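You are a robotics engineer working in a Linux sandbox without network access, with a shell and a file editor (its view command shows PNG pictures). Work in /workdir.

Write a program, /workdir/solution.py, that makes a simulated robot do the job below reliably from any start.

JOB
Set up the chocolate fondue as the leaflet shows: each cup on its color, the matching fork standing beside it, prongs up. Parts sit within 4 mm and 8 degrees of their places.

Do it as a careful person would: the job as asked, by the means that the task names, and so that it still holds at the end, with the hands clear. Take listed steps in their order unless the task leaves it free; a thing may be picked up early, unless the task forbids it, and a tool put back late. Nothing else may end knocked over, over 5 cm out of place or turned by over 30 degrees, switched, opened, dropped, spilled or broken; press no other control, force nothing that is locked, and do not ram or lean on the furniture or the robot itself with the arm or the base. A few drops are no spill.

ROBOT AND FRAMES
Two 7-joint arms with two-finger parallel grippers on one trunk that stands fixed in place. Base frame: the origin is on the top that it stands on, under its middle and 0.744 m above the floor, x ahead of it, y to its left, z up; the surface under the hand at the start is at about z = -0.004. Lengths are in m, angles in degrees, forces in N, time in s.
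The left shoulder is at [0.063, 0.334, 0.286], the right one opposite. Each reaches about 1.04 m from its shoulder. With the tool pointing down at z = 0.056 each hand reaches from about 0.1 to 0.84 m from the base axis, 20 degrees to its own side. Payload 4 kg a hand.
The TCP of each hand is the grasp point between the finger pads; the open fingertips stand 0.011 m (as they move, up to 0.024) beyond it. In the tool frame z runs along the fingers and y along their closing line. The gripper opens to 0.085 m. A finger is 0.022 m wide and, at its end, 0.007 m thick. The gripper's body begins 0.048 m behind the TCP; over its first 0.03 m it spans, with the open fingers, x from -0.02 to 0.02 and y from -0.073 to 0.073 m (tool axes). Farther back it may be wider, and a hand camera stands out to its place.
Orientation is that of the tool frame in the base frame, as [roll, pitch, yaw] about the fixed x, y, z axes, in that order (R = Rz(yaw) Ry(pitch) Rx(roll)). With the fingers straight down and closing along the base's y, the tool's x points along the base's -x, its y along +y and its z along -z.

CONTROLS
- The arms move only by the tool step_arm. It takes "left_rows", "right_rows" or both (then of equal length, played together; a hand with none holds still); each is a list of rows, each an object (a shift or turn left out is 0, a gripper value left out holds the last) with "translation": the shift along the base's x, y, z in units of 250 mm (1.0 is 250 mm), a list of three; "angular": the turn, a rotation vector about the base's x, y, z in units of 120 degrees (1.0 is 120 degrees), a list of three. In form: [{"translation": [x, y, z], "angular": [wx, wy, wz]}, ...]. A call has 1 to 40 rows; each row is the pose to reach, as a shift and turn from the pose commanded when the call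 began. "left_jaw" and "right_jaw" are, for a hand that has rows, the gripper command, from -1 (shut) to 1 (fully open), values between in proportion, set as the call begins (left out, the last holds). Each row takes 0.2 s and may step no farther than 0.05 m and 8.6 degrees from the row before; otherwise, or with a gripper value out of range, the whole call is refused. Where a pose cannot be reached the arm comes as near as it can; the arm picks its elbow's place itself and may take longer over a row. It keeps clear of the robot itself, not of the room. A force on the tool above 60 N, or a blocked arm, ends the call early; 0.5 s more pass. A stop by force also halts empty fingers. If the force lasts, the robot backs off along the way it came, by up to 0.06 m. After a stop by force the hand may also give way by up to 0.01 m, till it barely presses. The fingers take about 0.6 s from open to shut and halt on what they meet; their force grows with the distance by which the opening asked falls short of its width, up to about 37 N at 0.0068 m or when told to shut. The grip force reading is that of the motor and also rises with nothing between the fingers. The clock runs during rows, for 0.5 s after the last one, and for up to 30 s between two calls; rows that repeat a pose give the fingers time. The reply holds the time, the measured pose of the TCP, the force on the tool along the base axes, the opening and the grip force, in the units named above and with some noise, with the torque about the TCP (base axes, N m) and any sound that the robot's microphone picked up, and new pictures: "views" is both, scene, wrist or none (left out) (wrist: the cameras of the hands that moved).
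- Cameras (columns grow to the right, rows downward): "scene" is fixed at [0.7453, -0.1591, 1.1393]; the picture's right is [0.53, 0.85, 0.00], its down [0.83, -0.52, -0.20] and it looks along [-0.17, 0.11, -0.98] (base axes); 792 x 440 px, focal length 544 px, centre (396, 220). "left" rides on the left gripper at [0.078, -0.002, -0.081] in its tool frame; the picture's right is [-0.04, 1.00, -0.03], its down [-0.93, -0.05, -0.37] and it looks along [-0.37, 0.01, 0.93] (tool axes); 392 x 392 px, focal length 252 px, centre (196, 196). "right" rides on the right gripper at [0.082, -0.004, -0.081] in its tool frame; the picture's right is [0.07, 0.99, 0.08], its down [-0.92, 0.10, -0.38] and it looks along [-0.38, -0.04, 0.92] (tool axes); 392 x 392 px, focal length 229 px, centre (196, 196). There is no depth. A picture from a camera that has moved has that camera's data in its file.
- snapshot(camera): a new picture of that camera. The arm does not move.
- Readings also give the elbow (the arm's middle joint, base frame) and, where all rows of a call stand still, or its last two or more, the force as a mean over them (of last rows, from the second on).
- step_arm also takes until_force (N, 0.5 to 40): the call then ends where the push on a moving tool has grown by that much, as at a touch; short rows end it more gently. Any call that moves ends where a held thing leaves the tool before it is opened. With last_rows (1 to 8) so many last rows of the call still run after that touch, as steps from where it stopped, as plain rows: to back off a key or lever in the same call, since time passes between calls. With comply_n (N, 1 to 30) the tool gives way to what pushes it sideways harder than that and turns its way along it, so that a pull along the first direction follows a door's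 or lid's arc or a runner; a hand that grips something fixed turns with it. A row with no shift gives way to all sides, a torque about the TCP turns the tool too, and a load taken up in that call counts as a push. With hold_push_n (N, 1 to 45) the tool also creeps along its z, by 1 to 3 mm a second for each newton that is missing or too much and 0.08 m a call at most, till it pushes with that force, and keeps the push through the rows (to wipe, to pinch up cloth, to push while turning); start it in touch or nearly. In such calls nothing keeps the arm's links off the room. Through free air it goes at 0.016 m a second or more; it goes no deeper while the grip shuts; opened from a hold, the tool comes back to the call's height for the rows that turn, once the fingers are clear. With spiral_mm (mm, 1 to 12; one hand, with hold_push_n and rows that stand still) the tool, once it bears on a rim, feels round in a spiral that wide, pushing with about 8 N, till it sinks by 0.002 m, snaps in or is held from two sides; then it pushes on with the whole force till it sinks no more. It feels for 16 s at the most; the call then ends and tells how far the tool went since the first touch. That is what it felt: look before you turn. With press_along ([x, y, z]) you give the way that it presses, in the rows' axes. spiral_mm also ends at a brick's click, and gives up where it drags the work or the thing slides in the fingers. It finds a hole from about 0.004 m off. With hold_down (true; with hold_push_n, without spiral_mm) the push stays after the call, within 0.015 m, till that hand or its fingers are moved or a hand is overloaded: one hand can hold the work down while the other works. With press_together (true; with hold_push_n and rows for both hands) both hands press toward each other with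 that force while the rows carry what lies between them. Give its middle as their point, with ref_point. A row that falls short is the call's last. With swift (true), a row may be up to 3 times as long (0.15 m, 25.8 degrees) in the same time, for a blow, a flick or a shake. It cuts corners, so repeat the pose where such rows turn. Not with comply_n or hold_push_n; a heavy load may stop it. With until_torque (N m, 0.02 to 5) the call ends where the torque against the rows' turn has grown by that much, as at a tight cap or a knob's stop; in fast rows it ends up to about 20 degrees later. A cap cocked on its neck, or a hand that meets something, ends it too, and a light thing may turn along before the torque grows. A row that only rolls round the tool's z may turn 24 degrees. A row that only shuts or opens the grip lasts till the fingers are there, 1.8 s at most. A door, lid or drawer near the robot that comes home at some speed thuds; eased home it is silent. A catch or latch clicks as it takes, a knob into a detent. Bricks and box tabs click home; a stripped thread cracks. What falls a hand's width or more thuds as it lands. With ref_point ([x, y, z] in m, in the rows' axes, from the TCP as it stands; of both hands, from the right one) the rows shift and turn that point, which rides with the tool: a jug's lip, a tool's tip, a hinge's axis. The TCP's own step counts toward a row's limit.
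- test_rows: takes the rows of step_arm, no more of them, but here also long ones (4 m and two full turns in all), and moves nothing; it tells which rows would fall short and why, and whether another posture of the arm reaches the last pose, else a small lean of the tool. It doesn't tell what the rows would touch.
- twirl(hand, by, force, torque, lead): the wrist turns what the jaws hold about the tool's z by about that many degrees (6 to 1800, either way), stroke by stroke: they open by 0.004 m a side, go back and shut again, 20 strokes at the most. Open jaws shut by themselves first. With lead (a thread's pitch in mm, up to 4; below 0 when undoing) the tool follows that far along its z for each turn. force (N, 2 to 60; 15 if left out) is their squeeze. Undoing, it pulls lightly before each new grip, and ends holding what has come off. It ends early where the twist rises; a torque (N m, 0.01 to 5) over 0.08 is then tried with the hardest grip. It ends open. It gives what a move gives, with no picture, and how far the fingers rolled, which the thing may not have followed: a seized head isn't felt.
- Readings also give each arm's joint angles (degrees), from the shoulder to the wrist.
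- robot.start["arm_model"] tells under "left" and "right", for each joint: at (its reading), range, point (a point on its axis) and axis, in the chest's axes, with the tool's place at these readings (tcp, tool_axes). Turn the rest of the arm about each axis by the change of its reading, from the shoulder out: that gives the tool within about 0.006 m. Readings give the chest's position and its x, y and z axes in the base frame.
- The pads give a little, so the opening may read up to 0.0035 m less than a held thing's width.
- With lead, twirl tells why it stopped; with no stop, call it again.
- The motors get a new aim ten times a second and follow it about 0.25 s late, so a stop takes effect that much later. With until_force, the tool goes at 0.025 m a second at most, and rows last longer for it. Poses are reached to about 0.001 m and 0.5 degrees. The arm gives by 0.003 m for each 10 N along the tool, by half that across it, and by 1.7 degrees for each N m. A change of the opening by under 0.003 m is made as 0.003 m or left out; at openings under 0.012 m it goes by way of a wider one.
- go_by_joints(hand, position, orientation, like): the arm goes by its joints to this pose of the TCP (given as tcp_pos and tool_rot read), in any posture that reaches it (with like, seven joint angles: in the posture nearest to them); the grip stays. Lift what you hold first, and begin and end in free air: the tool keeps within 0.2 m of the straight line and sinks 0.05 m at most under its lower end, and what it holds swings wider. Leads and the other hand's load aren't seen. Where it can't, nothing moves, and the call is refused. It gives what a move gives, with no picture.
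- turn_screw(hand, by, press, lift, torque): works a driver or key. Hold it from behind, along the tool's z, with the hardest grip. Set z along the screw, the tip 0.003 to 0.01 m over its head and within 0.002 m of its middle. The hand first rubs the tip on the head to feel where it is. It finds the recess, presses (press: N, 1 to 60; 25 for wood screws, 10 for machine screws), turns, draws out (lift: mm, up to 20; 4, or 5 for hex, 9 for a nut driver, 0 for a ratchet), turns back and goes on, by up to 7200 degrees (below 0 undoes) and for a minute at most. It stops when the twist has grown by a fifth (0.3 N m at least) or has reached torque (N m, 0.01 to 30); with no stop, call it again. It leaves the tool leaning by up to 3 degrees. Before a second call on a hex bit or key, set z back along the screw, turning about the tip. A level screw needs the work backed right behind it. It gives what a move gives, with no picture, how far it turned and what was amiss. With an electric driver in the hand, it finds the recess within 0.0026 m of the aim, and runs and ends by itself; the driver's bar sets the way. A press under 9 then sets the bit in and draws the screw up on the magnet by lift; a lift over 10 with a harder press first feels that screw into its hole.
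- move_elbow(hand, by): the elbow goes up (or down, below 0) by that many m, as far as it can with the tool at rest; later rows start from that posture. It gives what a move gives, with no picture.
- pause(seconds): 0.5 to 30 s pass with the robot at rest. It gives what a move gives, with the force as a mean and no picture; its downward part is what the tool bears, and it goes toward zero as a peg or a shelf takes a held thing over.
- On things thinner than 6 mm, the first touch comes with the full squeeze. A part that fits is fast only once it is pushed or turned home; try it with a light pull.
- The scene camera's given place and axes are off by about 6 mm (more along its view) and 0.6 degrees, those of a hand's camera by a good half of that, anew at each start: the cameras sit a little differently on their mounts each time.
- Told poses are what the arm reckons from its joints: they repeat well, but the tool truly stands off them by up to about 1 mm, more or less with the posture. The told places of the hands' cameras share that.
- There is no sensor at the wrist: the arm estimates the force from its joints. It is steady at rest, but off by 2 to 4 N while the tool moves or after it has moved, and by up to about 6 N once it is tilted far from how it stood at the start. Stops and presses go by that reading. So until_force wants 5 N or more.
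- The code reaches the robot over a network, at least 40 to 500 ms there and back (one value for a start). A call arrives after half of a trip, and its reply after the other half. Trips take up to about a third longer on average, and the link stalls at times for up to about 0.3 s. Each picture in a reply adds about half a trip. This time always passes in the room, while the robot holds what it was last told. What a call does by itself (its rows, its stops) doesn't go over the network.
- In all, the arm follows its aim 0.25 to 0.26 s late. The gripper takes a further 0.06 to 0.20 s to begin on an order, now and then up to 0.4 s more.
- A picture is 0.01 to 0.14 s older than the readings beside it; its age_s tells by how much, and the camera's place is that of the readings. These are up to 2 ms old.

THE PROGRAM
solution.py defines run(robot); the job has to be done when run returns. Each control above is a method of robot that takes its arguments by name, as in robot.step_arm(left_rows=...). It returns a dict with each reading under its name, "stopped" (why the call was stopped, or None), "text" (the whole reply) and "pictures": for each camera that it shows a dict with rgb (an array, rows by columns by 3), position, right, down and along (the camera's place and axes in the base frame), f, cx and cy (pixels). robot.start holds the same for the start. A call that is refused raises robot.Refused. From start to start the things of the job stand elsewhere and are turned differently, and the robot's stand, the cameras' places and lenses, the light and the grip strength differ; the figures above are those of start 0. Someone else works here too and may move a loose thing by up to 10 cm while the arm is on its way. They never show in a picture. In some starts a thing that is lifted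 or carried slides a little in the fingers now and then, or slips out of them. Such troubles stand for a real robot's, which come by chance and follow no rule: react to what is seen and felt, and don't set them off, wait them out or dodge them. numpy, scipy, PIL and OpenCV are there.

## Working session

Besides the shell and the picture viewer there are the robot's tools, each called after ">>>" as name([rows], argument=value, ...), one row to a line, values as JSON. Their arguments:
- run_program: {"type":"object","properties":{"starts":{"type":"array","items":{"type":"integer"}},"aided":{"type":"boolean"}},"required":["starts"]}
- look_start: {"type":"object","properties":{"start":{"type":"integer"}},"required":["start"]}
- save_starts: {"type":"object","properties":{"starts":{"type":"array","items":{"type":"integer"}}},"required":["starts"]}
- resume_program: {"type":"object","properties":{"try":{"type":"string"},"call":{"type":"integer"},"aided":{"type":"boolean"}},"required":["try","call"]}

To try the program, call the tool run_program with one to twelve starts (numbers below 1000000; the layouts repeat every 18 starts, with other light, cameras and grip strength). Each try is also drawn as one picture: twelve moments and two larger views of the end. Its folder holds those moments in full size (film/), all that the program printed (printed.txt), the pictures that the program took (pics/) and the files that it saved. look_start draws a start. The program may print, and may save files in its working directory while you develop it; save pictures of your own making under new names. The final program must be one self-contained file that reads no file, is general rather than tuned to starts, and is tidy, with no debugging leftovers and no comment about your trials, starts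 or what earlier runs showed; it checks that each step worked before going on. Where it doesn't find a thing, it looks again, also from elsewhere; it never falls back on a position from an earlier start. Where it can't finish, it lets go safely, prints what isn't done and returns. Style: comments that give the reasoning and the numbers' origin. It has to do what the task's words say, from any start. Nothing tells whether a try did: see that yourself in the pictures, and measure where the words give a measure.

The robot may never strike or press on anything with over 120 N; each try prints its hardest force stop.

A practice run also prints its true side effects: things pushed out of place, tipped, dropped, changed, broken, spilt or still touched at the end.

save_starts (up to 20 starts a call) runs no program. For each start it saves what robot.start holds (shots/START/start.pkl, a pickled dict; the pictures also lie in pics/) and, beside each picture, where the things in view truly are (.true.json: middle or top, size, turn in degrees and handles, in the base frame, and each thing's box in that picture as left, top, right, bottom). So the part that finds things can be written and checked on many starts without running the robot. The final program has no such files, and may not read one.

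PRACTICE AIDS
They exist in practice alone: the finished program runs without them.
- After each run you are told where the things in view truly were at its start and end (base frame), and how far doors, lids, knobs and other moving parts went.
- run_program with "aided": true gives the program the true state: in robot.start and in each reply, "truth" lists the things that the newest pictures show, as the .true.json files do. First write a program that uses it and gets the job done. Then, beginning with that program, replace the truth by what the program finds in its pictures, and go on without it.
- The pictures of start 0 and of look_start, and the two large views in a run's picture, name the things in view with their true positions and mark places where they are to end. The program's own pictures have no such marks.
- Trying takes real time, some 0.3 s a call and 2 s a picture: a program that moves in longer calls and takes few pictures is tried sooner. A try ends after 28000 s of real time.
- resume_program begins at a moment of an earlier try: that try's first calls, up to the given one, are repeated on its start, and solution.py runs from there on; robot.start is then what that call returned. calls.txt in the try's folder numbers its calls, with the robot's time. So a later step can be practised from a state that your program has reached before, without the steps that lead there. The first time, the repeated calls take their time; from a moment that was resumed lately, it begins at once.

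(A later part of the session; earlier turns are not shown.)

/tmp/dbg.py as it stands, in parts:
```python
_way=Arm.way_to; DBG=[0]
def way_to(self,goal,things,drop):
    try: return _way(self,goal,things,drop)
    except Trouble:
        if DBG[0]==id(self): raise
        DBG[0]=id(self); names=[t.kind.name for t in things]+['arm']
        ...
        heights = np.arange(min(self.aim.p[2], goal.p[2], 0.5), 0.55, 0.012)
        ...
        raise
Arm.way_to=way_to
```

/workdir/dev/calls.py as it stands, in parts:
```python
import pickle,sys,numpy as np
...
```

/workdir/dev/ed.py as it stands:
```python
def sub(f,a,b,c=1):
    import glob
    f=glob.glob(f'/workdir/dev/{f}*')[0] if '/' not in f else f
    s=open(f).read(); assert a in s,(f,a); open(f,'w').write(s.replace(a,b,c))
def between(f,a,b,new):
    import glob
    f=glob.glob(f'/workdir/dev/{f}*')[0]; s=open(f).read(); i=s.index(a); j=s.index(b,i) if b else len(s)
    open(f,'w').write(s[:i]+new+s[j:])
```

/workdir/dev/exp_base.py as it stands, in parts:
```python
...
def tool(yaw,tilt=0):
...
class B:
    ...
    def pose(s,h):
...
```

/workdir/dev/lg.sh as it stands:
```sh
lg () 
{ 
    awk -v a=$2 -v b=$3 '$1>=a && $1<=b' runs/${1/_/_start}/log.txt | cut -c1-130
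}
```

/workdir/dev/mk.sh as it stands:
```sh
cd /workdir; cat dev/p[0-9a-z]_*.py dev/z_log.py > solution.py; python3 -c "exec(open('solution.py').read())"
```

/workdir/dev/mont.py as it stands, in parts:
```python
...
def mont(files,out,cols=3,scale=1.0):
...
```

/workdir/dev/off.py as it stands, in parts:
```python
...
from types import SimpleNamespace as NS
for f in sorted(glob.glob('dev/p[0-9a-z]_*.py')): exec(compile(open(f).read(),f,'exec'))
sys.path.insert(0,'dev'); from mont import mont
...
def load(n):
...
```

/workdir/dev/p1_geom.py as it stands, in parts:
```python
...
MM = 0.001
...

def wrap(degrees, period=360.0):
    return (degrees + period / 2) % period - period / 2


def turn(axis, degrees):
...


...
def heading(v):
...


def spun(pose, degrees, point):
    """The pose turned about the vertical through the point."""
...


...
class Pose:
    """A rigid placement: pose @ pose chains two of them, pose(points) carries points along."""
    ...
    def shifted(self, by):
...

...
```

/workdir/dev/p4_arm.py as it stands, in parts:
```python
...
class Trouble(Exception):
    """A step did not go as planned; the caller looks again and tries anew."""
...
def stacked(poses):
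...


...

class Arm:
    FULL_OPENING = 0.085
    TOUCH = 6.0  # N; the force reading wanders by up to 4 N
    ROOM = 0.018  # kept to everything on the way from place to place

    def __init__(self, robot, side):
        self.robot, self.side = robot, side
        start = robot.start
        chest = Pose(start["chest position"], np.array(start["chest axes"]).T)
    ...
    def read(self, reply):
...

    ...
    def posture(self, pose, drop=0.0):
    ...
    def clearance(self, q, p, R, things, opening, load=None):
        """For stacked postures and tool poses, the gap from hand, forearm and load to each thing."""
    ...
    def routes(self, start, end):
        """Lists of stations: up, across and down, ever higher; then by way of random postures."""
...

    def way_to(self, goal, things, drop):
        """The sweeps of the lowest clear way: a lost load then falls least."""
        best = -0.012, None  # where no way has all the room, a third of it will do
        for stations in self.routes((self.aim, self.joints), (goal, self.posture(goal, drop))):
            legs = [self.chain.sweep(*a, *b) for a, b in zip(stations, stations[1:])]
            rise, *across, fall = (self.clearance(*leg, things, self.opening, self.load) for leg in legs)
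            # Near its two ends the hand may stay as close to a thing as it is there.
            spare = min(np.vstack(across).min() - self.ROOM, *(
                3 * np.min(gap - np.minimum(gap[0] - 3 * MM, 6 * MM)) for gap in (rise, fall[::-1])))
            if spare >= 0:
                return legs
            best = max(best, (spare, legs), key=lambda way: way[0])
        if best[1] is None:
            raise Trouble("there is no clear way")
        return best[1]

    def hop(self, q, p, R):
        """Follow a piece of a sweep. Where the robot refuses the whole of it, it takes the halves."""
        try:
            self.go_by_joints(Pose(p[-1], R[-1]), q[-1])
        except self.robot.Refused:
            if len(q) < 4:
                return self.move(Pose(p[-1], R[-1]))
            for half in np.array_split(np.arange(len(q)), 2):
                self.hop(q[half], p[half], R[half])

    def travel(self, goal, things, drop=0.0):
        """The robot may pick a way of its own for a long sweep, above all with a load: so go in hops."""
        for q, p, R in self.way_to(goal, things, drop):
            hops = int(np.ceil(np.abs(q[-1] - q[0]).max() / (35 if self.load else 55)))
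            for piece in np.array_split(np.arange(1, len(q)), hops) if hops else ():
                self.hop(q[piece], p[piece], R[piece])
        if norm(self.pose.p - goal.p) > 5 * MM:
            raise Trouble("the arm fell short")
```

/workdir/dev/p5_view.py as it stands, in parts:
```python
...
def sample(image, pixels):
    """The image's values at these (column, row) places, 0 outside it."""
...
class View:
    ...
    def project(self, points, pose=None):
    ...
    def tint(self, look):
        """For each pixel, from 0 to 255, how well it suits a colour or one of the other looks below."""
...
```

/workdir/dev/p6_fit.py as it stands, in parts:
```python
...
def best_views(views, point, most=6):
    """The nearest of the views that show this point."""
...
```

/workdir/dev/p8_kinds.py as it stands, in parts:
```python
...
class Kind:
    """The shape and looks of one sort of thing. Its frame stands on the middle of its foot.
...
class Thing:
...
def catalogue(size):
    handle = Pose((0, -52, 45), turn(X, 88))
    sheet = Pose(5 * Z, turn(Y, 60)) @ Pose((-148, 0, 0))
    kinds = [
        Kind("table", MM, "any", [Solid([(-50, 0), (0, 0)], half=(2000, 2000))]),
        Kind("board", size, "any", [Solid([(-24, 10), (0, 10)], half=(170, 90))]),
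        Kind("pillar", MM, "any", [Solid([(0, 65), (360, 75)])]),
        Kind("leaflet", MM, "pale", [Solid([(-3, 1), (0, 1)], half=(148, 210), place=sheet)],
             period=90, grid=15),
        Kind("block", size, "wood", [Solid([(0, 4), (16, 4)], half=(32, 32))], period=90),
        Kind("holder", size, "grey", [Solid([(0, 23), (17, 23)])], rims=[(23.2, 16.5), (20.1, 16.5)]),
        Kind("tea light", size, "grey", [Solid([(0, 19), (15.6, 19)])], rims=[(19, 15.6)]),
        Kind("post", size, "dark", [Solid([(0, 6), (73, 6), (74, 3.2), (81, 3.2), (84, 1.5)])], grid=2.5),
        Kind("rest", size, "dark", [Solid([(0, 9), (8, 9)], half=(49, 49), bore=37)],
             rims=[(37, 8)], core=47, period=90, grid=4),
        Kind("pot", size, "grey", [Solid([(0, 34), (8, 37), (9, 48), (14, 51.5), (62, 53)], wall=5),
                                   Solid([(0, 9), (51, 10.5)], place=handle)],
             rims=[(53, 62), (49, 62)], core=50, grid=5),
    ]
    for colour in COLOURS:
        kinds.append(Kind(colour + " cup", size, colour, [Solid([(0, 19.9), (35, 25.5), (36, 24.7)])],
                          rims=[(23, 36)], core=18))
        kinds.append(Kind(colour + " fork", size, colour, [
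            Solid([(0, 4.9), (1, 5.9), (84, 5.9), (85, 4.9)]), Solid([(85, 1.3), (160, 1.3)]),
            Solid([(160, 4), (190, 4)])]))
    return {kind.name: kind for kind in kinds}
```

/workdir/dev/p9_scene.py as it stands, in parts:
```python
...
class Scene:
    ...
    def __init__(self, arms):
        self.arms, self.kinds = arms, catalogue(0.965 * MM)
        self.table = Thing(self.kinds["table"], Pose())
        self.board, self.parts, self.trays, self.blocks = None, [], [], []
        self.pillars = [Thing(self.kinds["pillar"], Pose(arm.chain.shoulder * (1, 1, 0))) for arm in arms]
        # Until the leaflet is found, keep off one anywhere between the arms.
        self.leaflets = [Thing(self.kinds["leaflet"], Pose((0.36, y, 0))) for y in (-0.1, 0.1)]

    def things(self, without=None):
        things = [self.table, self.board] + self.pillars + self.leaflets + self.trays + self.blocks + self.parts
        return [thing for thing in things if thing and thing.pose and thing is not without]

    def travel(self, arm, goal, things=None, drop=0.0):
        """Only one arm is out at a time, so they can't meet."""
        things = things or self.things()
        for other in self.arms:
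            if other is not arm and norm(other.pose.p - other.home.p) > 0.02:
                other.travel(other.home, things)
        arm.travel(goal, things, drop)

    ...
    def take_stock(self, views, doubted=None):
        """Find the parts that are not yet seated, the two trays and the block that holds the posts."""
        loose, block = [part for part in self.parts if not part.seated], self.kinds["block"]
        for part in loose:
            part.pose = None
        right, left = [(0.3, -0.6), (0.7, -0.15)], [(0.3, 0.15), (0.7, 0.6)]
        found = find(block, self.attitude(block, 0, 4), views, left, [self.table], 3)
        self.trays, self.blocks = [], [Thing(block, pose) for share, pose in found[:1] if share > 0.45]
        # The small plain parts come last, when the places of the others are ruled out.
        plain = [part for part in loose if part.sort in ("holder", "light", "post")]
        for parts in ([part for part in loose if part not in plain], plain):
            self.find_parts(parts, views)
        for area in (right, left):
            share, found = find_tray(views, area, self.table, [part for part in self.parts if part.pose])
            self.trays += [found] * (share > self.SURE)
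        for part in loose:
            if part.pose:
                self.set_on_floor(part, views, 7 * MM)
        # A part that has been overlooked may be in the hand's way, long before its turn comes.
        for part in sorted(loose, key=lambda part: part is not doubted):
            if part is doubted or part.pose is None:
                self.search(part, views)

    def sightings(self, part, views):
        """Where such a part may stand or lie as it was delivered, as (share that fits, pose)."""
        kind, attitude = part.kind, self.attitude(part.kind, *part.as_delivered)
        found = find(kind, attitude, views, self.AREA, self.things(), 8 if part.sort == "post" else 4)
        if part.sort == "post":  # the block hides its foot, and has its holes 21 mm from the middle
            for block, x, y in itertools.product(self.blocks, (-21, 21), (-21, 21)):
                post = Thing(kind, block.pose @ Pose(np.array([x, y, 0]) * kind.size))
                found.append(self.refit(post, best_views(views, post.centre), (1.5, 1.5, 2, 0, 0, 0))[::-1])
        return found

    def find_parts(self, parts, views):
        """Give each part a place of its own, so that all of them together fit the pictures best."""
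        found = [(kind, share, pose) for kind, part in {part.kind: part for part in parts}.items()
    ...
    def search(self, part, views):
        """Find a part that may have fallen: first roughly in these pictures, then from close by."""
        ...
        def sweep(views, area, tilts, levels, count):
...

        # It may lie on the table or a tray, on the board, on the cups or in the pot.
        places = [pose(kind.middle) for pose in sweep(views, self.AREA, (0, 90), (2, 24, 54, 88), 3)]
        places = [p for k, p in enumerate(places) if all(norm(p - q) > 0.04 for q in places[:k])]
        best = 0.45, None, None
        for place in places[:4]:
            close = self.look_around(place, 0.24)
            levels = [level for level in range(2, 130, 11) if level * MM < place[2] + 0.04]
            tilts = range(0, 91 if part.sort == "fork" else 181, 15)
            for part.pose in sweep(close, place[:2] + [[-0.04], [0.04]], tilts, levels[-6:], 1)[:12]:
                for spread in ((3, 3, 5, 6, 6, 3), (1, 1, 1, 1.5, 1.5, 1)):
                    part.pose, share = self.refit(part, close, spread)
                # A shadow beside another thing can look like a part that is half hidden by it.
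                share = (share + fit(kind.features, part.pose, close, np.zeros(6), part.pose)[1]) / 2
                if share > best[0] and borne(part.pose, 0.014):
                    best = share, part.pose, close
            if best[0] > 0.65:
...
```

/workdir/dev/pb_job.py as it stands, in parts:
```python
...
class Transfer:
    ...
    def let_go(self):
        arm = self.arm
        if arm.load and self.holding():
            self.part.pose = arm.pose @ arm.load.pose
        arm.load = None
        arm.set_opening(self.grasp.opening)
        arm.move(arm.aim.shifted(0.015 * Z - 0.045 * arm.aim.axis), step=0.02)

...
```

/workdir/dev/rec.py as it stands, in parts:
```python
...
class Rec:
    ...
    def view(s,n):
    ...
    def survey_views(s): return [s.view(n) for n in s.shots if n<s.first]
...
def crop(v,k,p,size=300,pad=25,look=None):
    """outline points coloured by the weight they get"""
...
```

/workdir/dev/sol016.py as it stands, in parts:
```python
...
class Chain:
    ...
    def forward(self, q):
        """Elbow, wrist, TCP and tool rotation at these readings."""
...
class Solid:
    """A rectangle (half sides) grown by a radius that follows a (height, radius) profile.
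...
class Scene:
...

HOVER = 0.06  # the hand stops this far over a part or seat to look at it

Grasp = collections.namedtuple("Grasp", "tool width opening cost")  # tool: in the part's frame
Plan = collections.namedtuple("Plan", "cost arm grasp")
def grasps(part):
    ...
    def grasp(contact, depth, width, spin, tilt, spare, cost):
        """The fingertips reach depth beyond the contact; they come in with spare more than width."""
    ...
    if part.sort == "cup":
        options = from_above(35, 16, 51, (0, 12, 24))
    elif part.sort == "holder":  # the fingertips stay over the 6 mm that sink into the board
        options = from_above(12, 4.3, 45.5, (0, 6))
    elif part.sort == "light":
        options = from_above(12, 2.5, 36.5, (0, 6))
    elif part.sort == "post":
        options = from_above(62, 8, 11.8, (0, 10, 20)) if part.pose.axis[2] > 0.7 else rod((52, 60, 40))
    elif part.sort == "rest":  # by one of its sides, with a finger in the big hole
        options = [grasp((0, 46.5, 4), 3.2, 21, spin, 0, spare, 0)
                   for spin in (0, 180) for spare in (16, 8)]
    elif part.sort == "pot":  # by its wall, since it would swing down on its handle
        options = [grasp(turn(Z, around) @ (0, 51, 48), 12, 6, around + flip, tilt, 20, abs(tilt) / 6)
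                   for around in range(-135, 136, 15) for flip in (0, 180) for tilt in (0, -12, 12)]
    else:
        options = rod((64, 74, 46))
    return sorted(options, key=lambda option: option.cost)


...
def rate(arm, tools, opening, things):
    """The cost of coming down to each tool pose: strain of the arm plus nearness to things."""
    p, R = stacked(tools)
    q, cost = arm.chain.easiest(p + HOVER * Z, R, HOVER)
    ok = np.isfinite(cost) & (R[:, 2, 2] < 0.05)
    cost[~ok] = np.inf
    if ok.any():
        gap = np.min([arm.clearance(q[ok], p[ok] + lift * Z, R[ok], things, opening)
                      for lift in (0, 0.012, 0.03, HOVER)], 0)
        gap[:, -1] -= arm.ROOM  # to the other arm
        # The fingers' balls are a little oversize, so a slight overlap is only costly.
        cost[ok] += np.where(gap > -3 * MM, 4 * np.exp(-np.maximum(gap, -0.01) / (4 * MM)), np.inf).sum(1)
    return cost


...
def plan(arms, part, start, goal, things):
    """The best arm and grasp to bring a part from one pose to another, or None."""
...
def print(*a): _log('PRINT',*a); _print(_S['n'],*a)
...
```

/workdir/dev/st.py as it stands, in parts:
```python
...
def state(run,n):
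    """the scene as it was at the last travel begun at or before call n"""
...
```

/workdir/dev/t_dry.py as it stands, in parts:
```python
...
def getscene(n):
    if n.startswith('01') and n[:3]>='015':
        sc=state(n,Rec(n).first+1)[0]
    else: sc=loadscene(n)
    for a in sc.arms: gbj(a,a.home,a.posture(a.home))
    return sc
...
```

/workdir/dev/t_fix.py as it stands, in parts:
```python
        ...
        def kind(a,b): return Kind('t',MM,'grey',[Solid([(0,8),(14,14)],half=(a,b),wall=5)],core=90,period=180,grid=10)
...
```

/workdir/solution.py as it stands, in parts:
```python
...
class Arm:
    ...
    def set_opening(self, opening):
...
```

View /workdir/runs/022_start76/film.png

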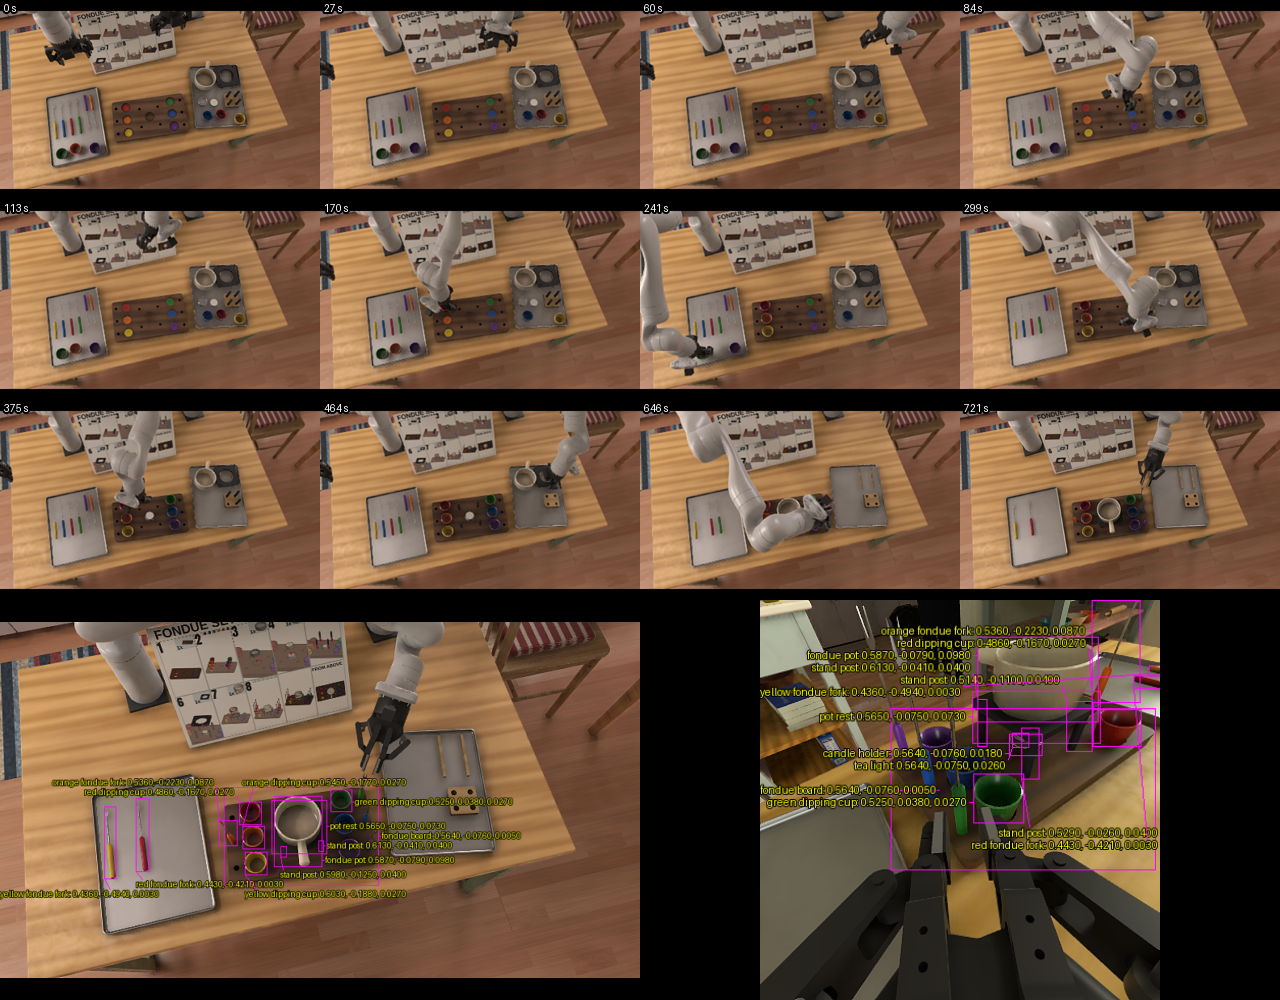

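```bash
cd /workdir && python3 - <<'E'
exec(open('dev/ed.py').read())
between('p4','    def way_to(','    def hop(','''    def way_to(self, goal, things, drop):
        """The sweeps of the lowest clear way, on which a lost load falls least, or None."""
        best = -0.012, None  # where no way has all the room, a third of it will do
        for stations in self.routes((self.aim, self.joints), (goal, self.posture(goal, drop))):
            legs = [self.chain.sweep(*a, *b) for a, b in zip(stations, stations[1:])]
            rise, *across, fall = (self.clearance(*leg, things, self.opening, self.load) for leg in legs)
            spare = min(np.vstack(across).min() - self.ROOM, 3 * leeway(rise), 3 * leeway(fall[::-1]))
            if spare >= 0:
                return legs
            best = max(best, (spare, legs), key=merit_of)
        return best[1]

    def way_out(self, things):
        """Of many short sweeps at random, the one that gains the most room."""
        found, error = [], self.aim.p - self.chain.forward(self.joints)[2]
        for q in np.random.default_rng(0).normal(self.joints, 7, (400, 7)):
            q = np.clip(q, self.chain.low, self.chain.high)
            leg = self.chain.sweep(self.aim, self.joints, Pose(*self.chain.forward(q)[2:]).shifted(error), q)
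            gap = self.clearance(*leg, things, self.opening, self.load)
            found += [(-np.exp(-gap[-1] / 0.01).sum(), leg)] * bool(leeway(gap) > 0)
        if not found:
            raise Trouble("the arm is hemmed in")
        return max(found, key=merit_of)[1]

''')
between('p4','    def travel(','            hops = ','''    def travel(self, goal, things, drop=0.0):
        """Go to a pose, clear of the things and in a posture that lets the tool go down by drop."""
        for tried in range(4):
            if tried:
                self.hop(*self.way_out(things))
            legs = self.way_to(goal, things, drop)
            if legs:
                break
        else:
            raise Trouble("there is no clear way")
        # For a long sweep the robot may pick a way of its own, above all with a load: so go in hops.
        for q, p, R in legs:
''')
sub('p4','''class Arm:''','''def leeway(gap):
    """Where a sweep begins close to a thing, it may stay about that close. Below 0 if it comes closer."""
    return np.min(gap - np.minimum(gap[0] - 3 * MM, 6 * MM))


class Arm:''')
sub('p1','''def wrap(''','''def merit_of(finding):
    return finding[0]


def wrap(''')
import glob,re
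for f in glob.glob('dev/p[0-9a-z]_*.py'):
    s=open(f).read(); s=re.sub(r'key=lambda (\w+): \1\[0\]\)',lambda m:'key=merit_of)' if m[1]!='option' else m[0],s); s=re.sub(r'key=lambda (\w+): -\1\[0\]\)','key=merit_of, reverse=True)',s); open(f,'w').write(s)
sub('pa','''        gap = np.min([arm.clearance(q[ok], p[ok] + lift * Z, R[ok], things, opening)
                      for lift in (0, 0.012, 0.03, HOVER)], 0)''','''        q, p, R = q[ok], p[ok], R[ok]
        stages = (0, 0), (0.012, 0), (0.03, 0), (HOVER, 0), (0.015, BACK_OFF), (HOVER, BACK_OFF)
        gap = np.min([arm.clearance(q, p + lift * Z - back * R[..., 2], R, things, opening)
                      for lift, back in stages], 0)''')
sub('pa','''"""The cost of coming down to each tool pose: strain''','''"""The cost of coming down to each tool pose and leaving it: strain''')
sub('pa','''to look at it
''','''to look at it
BACK_OFF = 0.045  # after letting go it draws back by the length of its pads and a little more
''')
sub('pb','0.015 * Z - 0.045 * arm.aim.axis','0.015 * Z - BACK_OFF * arm.aim.axis')
sub('pa','''        options = [grasp((0, 46.5, 4), 3.2, 21, spin, 0, spare, 0)
                   for spin in (0, 180) for spare in (16, 8)]''','''        options = [grasp((0, 46.5, 4), depth, 21, spin, tilt, spare, (7 - depth) / 4 + abs(tilt) / 6)
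                   for depth in (7, 3.2) for spin in (0, 180) for tilt in (0, -15, 15) for spare in (16, 8)]''')
E
cat > /tmp/t.py <<'E'
exec(open('dev/st.py').read())
sc,a,goal=state('022_76',412); T=sc.things(); names=[t.kind.name for t in T+[a.neighbour]]
def gbj(a,pose,like):
    a.pose=a.aim=pose; a.joints=like; g=a.clearance(like[None],*stacked([pose]),T,a.opening)[0]; print(pose.p.round(3),like.round(0),[(n,round(x*1000)) for n,x in zip(names,g) if x<.03])
Arm.go_by_joints=gbj; t=time.time(); a.travel(goal,T,HOVER); print(time.time()-t)
sc,arm,goal=state('022_73',353); p=[p for p in sc.parts if p.sort=='rest'][0]; p.pose=p.pose@Pose(2*p.kind.middle,turn(Y,180))
P=plan(sc.arms,p,p.pose,sc.board.pose@p.seat,sc.things(without=p)); print(P and (P.cost,P.arm.side,P.grasp.tool.p,P.grasp.tool.axis))
sc,arm,goal=state('022_73',280); p=[p for p in sc.parts if p.sort=='rest'][0]
P=plan(sc.arms,p,p.pose,sc.board.pose@p.seat,sc.things(without=p)); print(P and (P.cost,P.arm.side,P.grasp.tool.p,P.grasp.tool.axis))
ims=[]
for run in ('022_73','020_60'):
  sc,arm,goal=state(run,100); p=[p for p in sc.parts if p.sort=='rest'][0]; r=sc.rec
  V=best_views([r.view(n) for n in r.shots if (295<n<343 if run=='022_73' else 340<n<380)],p.centre,2); ims+=[crop(v,p.kind,p.pose,300,20) for v in V]
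mont(ims,'/tmp/m.png',4,1)
E
OMP_NUM_THREADS=1 python3 /tmp/t.py; python3 dev/calls.py 022_73 284-293; . dev/lg.sh; lg 020_60 330 345
```

```text
[0.633 0.132 0.26 ] [  68.   67.   21.   40.   53.   80. -112.] []
[ 0.609 -0.273  0.17 ] [  40.   44.   37.   81.    1.   58. -110.] [('orange fork', 27)]
[ 0.452 -0.498  0.18 ] [  12.   20.   53.  122.  -51.   36. -109.] []
[ 0.456 -0.496  0.085] [  0.  32.  38. 127. -78.  28. -85.] []
3.034701347351074
(np.float64(3.4497067374582358), 'left', array([0.        , 0.04378161, 0.02513467]), array([ 0.,  0., -1.]))
(np.float64(2.4920118780634253), 'left', array([ 0.04378161, -0.        ,  0.02155682]), array([ 0.,  0., -1.]))
284 snap left
285 l 482s r1 > [0.375 0.417 0.063] [ 12  31  37 129 -38  31 -51] F [ 0  1 -2] o36.1 
286 l 486s r17 feel > [0.375 0.417 0.03 ] [  7  36  30 130 -44  25 -46] F [ 2 -1  0] o36.1 
287 l 487s r1 jaw-1.00 > [0.375 0.417 0.03 ] [  7  36  30 130 -44  25 -46] F [ 1 -1  1] o19.1 
288 l 488s r2 > [0.375 0.416 0.06 ] [ 11  32  37 129 -38  30 -51] F [ 0  0 -1] o19.1 
289 l 489s like[ 16  27  43 127 -32  36 -56] to[0.374 0.417 0.095] > [0.374 0.418 0.096] [ 16  26  42 128 -32  36 -56] F [ 0  2 -2] o19.1 
290 l 492s like[ 25  27  28 118 -21  42 -25] to[0.419 0.301 0.105] > [0.419 0.3   0.106] [ 24  27  28 118 -21  41 -25] F [ 1  1 -1] o19.1 
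291 l 494s like[ 33  27  14 109 -11  47   6] to[0.426 0.17  0.125] > [0.426 0.176 0.124] [ 31  27  13 109 -10  47   3] F [0 1 0] o0.0 e held thing left the tool; the commanded pose is now the measured one
292 l 495s r1 jaw-0.16 > [0.426 0.177 0.124] [ 31  27  13 109 -10  47   3] F [0 1 0] o36.1 
293 l 496s r3 > [0.428 0.176 0.184] [ 32  22  14 104  -7  57   1] F [1 1 0] o36.1 
 331   727   fit inspect 0.51 v1 [ 0.3 -0.2 -0.2] [0.1 0.3 0. ]
 331   727   inspect post True 0.08
 331   727 TAKE rest left [0.436 0.352 0.006] tilt 0
 335   733   fit take 0.72 v1 [ 0.1 -0.1 -0.1] [0.  0.  0.1]
 337   740   feel left -0.1 [-0.5  0.6]
 338   741   shut 0.0191 42.1
 339   742   took 0.0191
 341   746 STOPPED go_by_joints stopped (left hand): the held thing left the tool; the commanded pose is now the measured one
 343   749 PRINT rest: stopped (left hand): the held thing left the tool; the commanded pose is now the measured one
```

View /tmp/m.png

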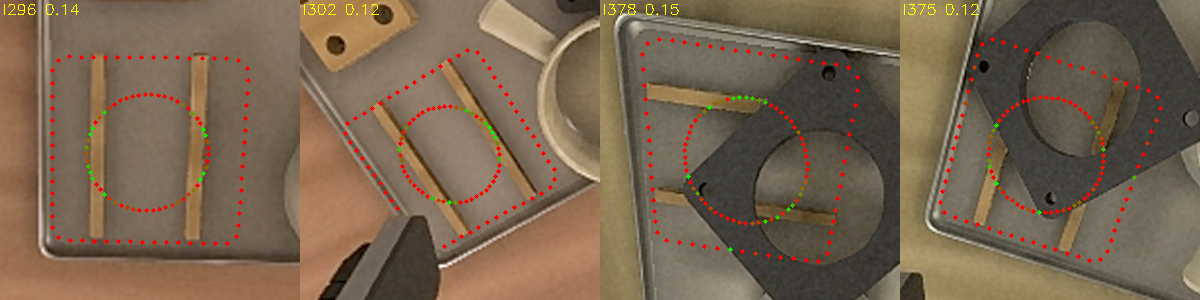

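```bash
cd /workdir && python3 - <<'E'
exec(open('dev/ed.py').read())
sub('p8','''        Kind("holder",''','''        Kind("strip", size, "wood", [Solid([(0, 1), (8, 1)], half=(55, 3))]),
        Kind("holder",''')
sub('p9','''        self.board, self.parts, self.trays, self.blocks = None, [], [], []''','''        self.board, self.parts, self.trays, self.blocks, self.strips = None, [], [], [], []''')
sub('p9','''        things = [self.table, self.board] + self.pillars + self.leaflets + self.trays + self.blocks + self.parts
''','''        things = [self.table, self.board, *self.pillars, *self.leaflets, *self.trays, *self.blocks,
                  *self.strips, *self.parts]
''')
sub('p9','''        self.trays, self.blocks = [], [Thing(block, pose) for share, pose in found[:1] if share > 0.45]
''','''        self.blocks = [Thing(block, pose) for share, pose in found[:1] if share > 0.45]
        self.trays, self.strips = [], []
''')
sub('p9','''                self.search(part, views)

    def sightings''','''                self.search(part, views)
            if part.sort == "rest" and part.pose:
                self.find_strips(part, best_views(views, part.centre))

    def find_strips(self, rest, views):
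        """The rest comes on two strips, 30 mm to either side of its middle, that show in its hole."""
        kind = self.kinds["strip"]
        strips = [Thing(kind, rest.pose @ Pose(R=turn(Z, spin)) @ Pose((30 * Y - 8 * Z) * kind.size))
                  for spin in (0, 180, 90, 270)]
        shown = [sum(int(sample(view.tint(kind.look), view.project(strip.centre))) for view in views)
                 for strip in strips]
        self.strips = strips[:2] if sum(shown[:2]) > sum(shown[2:]) else strips[2:]

    def sightings''')
sub('p9','''range(0, 91 if part.sort == "fork" else 181, 15)''','''range(0, 181 if part.sort == "post" else 91, 15)''')
sub('pa','''    elif part.sort == "rest":  # by one of its sides, with a finger in the big hole''','''    elif part.sort == "rest":  # by one of its sides, with a finger in the big hole, as deep as it goes''')
E
cat > /tmp/t.py <<'E'
exec(open('dev/st.py').read())
ims=[]
for run in '016_44 016_45 016_46 016_47 016_48 016_49 020_50 020_51 020_58 020_60 021_63 021_66 022_62 022_67 022_68 022_69 022_70 022_71 022_73 022_74 022_75 022_76 020_59 020_72'.split():
  sc,arm,goal=state(run,100); p=[p for p in sc.parts if p.sort=='rest'][0]; r=sc.rec
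  V=best_views(r.survey_views(),p.centre); sc.find_strips(p,V)
  for q in sc.parts[:12]: q.pose=sc.board.pose@q.seat
  t=time.time(); P=plan(sc.arms,p,p.pose,sc.board.pose@p.seat,sc.things(without=p)); t=time.time()-t
  sh=[np.mean([sample(v.tint('wood'),v.project(spun(s.pose,k,p.centre)(s.kind.middle))) for v in V for s in sc.strips]) for k in (0,90)]
  print(run,np.round(sh),round(wrap(heading(sc.strips[0].pose.R[:,0])-heading(sc.trays[-1].pose.R[:,0]),180)),f'{P.cost:.1f} z{P.grasp.tool.p[2]*1000:.0f} {t:.1f}s',end=' | ')
E
OMP_NUM_THREADS=1 python3 /tmp/t.py
```

```text
016_44 [206.  20.] 0 2.2 z22 0.1s | 016_45 [194.   7.] 2 2.2 z21 0.1s | 016_46 [219.  22.] 0 2.1 z22 0.1s | 016_47 [110.  13.] 0 2.2 z21 0.1s | 016_48 [228.   6.] 1 3.6 z21 0.1s | 016_49 [245.  40.] -3 2.3 z22 0.1s | 020_50 [148. 107.] 0 2.4 z22 0.1s | 020_51 [212.  44.] 0 2.1 z21 0.1s | 020_58 [231.  92.] 7 2.2 z22 0.1s | 020_60 [255.  51.] 0 2.4 z22 0.1s | 021_63 [191.  18.] 2 2.2 z21 0.1s | 021_66 [255.   0.] 1 3.6 z21 0.2s | 022_62 [181. 174.] 0 2.2 z22 0.1s | 022_67 [233.  13.] -3 2.3 z22 0.1s | 022_68 [138. 109.] 0 2.4 z22 0.1s | 022_69 [192.  90.] 0 2.1 z21 0.1s | 022_70 [208.  33.] -2 1.9 z21 0.1s | 022_71 [187.  31.] 0 2.4 z21 0.1s | 022_73 [189.  94.] 0 2.8 z22 0.1s | 022_74 [161.  17.] 9 2.2 z21 0.1s | 022_75 [232.  65.] 0 2.3 z22 0.1s | 022_76 [245.   9.] 7 2.2 z22 0.1s | 020_59 [209.  53.] 0 2.0 z21 0.1s | 020_72 [236.  32.] 0 2.1 z22 0.1s | 
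```

```bash
cd /workdir && python3 - <<'E'
exec(open('dev/ed.py').read())
sub('p9','''        shown = [sum(int(sample(view.tint(kind.look), view.project(strip.centre))) for view in views)
                 for strip in strips]
        self.strips = strips[:2] if sum(shown[:2]) > sum(shown[2:]) else strips[2:]''','''        warmth = [sum(sample(view.rgb, view.project(strip.pose(kind.height * Z))) @ (1, 0, -1) for view in views)
                  for strip in strips]  # red less blue: wood has more of it than steel
        self.strips = strips[:2] if sum(warmth[:2]) > sum(warmth[2:]) else strips[2:]''')
s=open('/tmp/t.py').read().replace("sample(v.tint('wood'),v.project(spun(s.pose,k,p.centre)(s.kind.middle)))","sample(v.rgb,v.project(spun(s.pose,k,p.centre)(s.kind.height*Z)))@(1,0,-1)").replace(",f'{P.cost:.1f} z{P.grasp.tool.p[2]*1000:.0f} {t:.1f}s'",""); open('/tmp/t.py','w').write(s)
sub('/workdir/dev/t_dry.py',"n.startswith('01') and n[:3]>='015'","'_' in n and n[:3]>='015'")
E
OMP_NUM_THREADS=1 python3 /tmp/t.py; tail -22 dev/t_dry.py
```

```text
016_44 [35. 18.] 0 | 016_45 [34.  8.] 2 | 016_46 [46. 19.] 0 | 016_47 [13. 11.] 0 | 016_48 [32.  6.] 1 | 016_49 [31. 11.] -3 | 020_50 [21. 14.] 0 | 020_51 [44. 22.] 0 | 020_58 [40. 16.] 7 | 020_60 [45. 16.] 0 | 021_63 [36.  9.] 2 | 021_66 [41. 10.] 1 | 022_62 [36. 14.] 0 | 022_67 [41. 14.] -3 | 022_68 [25. 18.] 0 | 022_69 [40. 20.] 0 | 022_70 [37. 17.] -2 | 022_71 [30. 13.] 0 | 022_73 [42. 16.] 0 | 022_74 [26. 12.] 9 | 022_75 [41. 16.] 0 | 022_76 [40. 12.] 7 | 020_59 [40. 14.] 0 | 020_72 [37. 19.] 0 | if _n=='__main__':
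  for arg in sys.argv[1:]:
    n,*seed=arg.split(':'); sc=getscene(n); t=time.time(); line=[]
    forks=[p for _,p in open_steps(sc)[-6:]]
    for part in sc.parts[:-6]+forks:
        if seed and part is forks[0]:
            r=np.random.default_rng(int(seed[0])); d=Pose(turn(Z,r.uniform(0,360))@X*.08)@spun(Pose(),r.uniform(-15,15),sc.board.pose.p)
            for th in [sc.board]+sc.parts[:-6]: th.pose=d@th.pose
        OUT.clear(); N[1]=0
        try:
            for _ in range(3):
                if not part.seated: move_part(sc,part)
        except Trouble as e: OUT.append('TROUBLE '+str(e))
        if not part.seated: OUT.append('FAIL'); part.origin=part.pose; part.pose=sc.board.pose@part.seat; part.seated=True
        if part.sort=='fork' or len(OUT)>2 or float(OUT[0])>6: line.append(part.kind.name[:3]+part.sort[0]+' '+' '.join(OUT)+' h%.0f'%(N[1]*100))
    for f in forks:
        OUT.clear()
        try:
            align_prongs(sc,f)
        except Trouble as e: OUT.append('TROUBLE '+str(e))
        if OUT: line.append('al '+f.kind.name[:3]+' '+' '.join(OUT))
    print(arg,sc.board.pose.p[:2].round(2),round(heading(sc.board.pose.R[:,0])),'%.0fs'%(time.time()-t),'|'.join(line),flush=True)
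```

```bash
cd /workdir && export OMP_NUM_THREADS=1; (python3 dev/t_dry.py 020_72 022_73 022_74 022_75 022_76 020_59 020_60 020_61 022_62 > /tmp/a.txt 2>&1 &  python3 dev/t_dry.py 021_63 021_64 021_65 021_66 022_67 022_68 022_69 022_70 022_71 > /tmp/b.txt 2>&1; wait); cat /tmp/a.txt /tmp/b.txt | sed 's/ h[0-9]*//g' | cut -c1-230
```

```text
020_72 [ 0.51 -0.06] -24 51s bluf 7 r10|oraf 14 r45|gref inf r10 7 r40|purf 4 r34|redf inf r0 4 l34|yelf 11 r20
022_73 [0.44 0.04] 102 10s bluf 7 r45|oraf 8 r28|purf 5 l40|gref 6 l34|yelf 8 r28|redf 6 r28
022_74 [0.47 0.02] 86 14s bluf inf r10 5 r40|oraf 4 l45|purf 7 r40|gref 5 l28|yelf 8 r10|redf 8 r28
022_75 [ 0.44 -0.08] 99 37s bluf inf r10 6 r45|oraf 12 r40|purf inf r10 6 r40|gref inf r10 9 r50|yelf 9 r20|redf 8 r10
022_76 [ 0.56 -0.08] 79 11s bluf 7 r20|oraf 9 r34|purf 6 r45|gref 9 r20|yelf 9 r20|redf 8 r10
020_59 [ 0.46 -0.02] 87 23s bluf inf r10 5 r45|oraf 7 r28|purf 6 l28|gref inf r0 5 l28|yelf 9 r20|redf 7 r20
020_60 [ 0.53 -0.09] 173 11s oraf 11 l28|bluf 8 r20|yelf 9 r20|redf 6 r20|purf 5 r40|gref 7 r28
020_61 [ 0.51 -0.12] 176 11s oraf 6 r34|bluf 8 r20|yelf 9 r20|redf 7 r10|purf 5 r40|gref 8 r10
022_62 [ 0.48 -0.08] 71 30s teal 7 l0|bluf inf r10 5 r40|oraf 9 r34|purf inf r0 6 r40|gref inf r0 5 r40|yelf 8 r10|redf 9 r10
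021_63 [0.53 0.05] -7 12s bluf 6 r20|oraf 9 l28|gref 5 l28|purf 4 l34|redf 5 l28|yelf 7 r20
021_64 [ 0.44 -0.02] 67 24s bluf inf r10 5 r45|oraf 6 r34|purf 8 l20|gref inf r0 6 l28|yelf 8 r10|redf 9 r10
021_65 [0.47 0.04] 175 18s oraf 7 r28|bluf 9 r20|yelf inf r0 6 r45|redf 5 l28|purf 5 l28|gref 7 r20
021_66 [0.51 0.02] 97 15s bluf 5 r40|oraf 11 r28|purf 5 l34|gref 9 r40|yelf 7 r28|redf 6 r28
022_67 [ 0.49 -0.05] 105 27s bluf inf r10 6 r45|oraf 9 r40|purf 7 l10|yelf 10 r10|gref inf r10 6 r45|redf 9 r10
022_68 [0.48 0.12] 96 14s bluf 6 l34|oraf 8 r34|purf 6 l20|gref 5 l28|yelf 8 r28|redf 7 l45
022_69 [0.48 0.03] 89 18s bluf inf r10 5 r45|oraf 8 r34|purf 6 l28|gref 5 l28|yelf 9 r20|redf 7 r10
022_70 [0.5  0.06] 84 18s bluf inf r10 5 r40|oraf 5 r28|purf 5 l28|gref 5 l28|yelf 8 r10|redf 8 r10
022_71 [0.51 0.08] 95 11s bluf 6 r34|oraf 7 r28|purf 7 l10|gref 5 l34|yelf 8 r28|redf 6 r34
```

```bash
cd /workdir; cat > dev/z_drop.py <<'E'

# ================= development only: let go of some parts in mid-carry to practise the recovery
_D={}
_gbj=Arm.go_by_joints
def _drop(a,pose,like):
    if not _D:
        r=_D['r']=np.random.default_rng(int(a.robot.start['pictures']['left']['rgb'].sum()))
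        _D['todo']={'fork':int(r.integers(6)),'cup' if r.random()<.5 else 'post':int(r.integers(4)),str(r.choice(['holder','light','rest','pot'])):0}; _D['load']=None
    _gbj(a,pose,like)
    if a.load:
        s=a.load.sort
        if a.load is not _D['load']:
            _D['load']=a.load; _D['hop']=int(_D['r'].integers(1,3)) if _D['todo'].get(s)==0 else -1
            if s in _D['todo']: _D['todo'][s]-=1
        if _D['hop']==0:
            print('DROP',a.load.kind.name,a.pose.p.round(3))
            a.set_opening(a.opening+.02); a.set_opening(0); raise Trouble('dropped')
        _D['hop']-=1
Arm.go_by_joints=_drop
E
sh dev/mk.sh; cp solution.py dev/sol022b.py; cat dev/z_drop.py >> solution.py; python3 -c "import solution"
```

```text
(no output)
```

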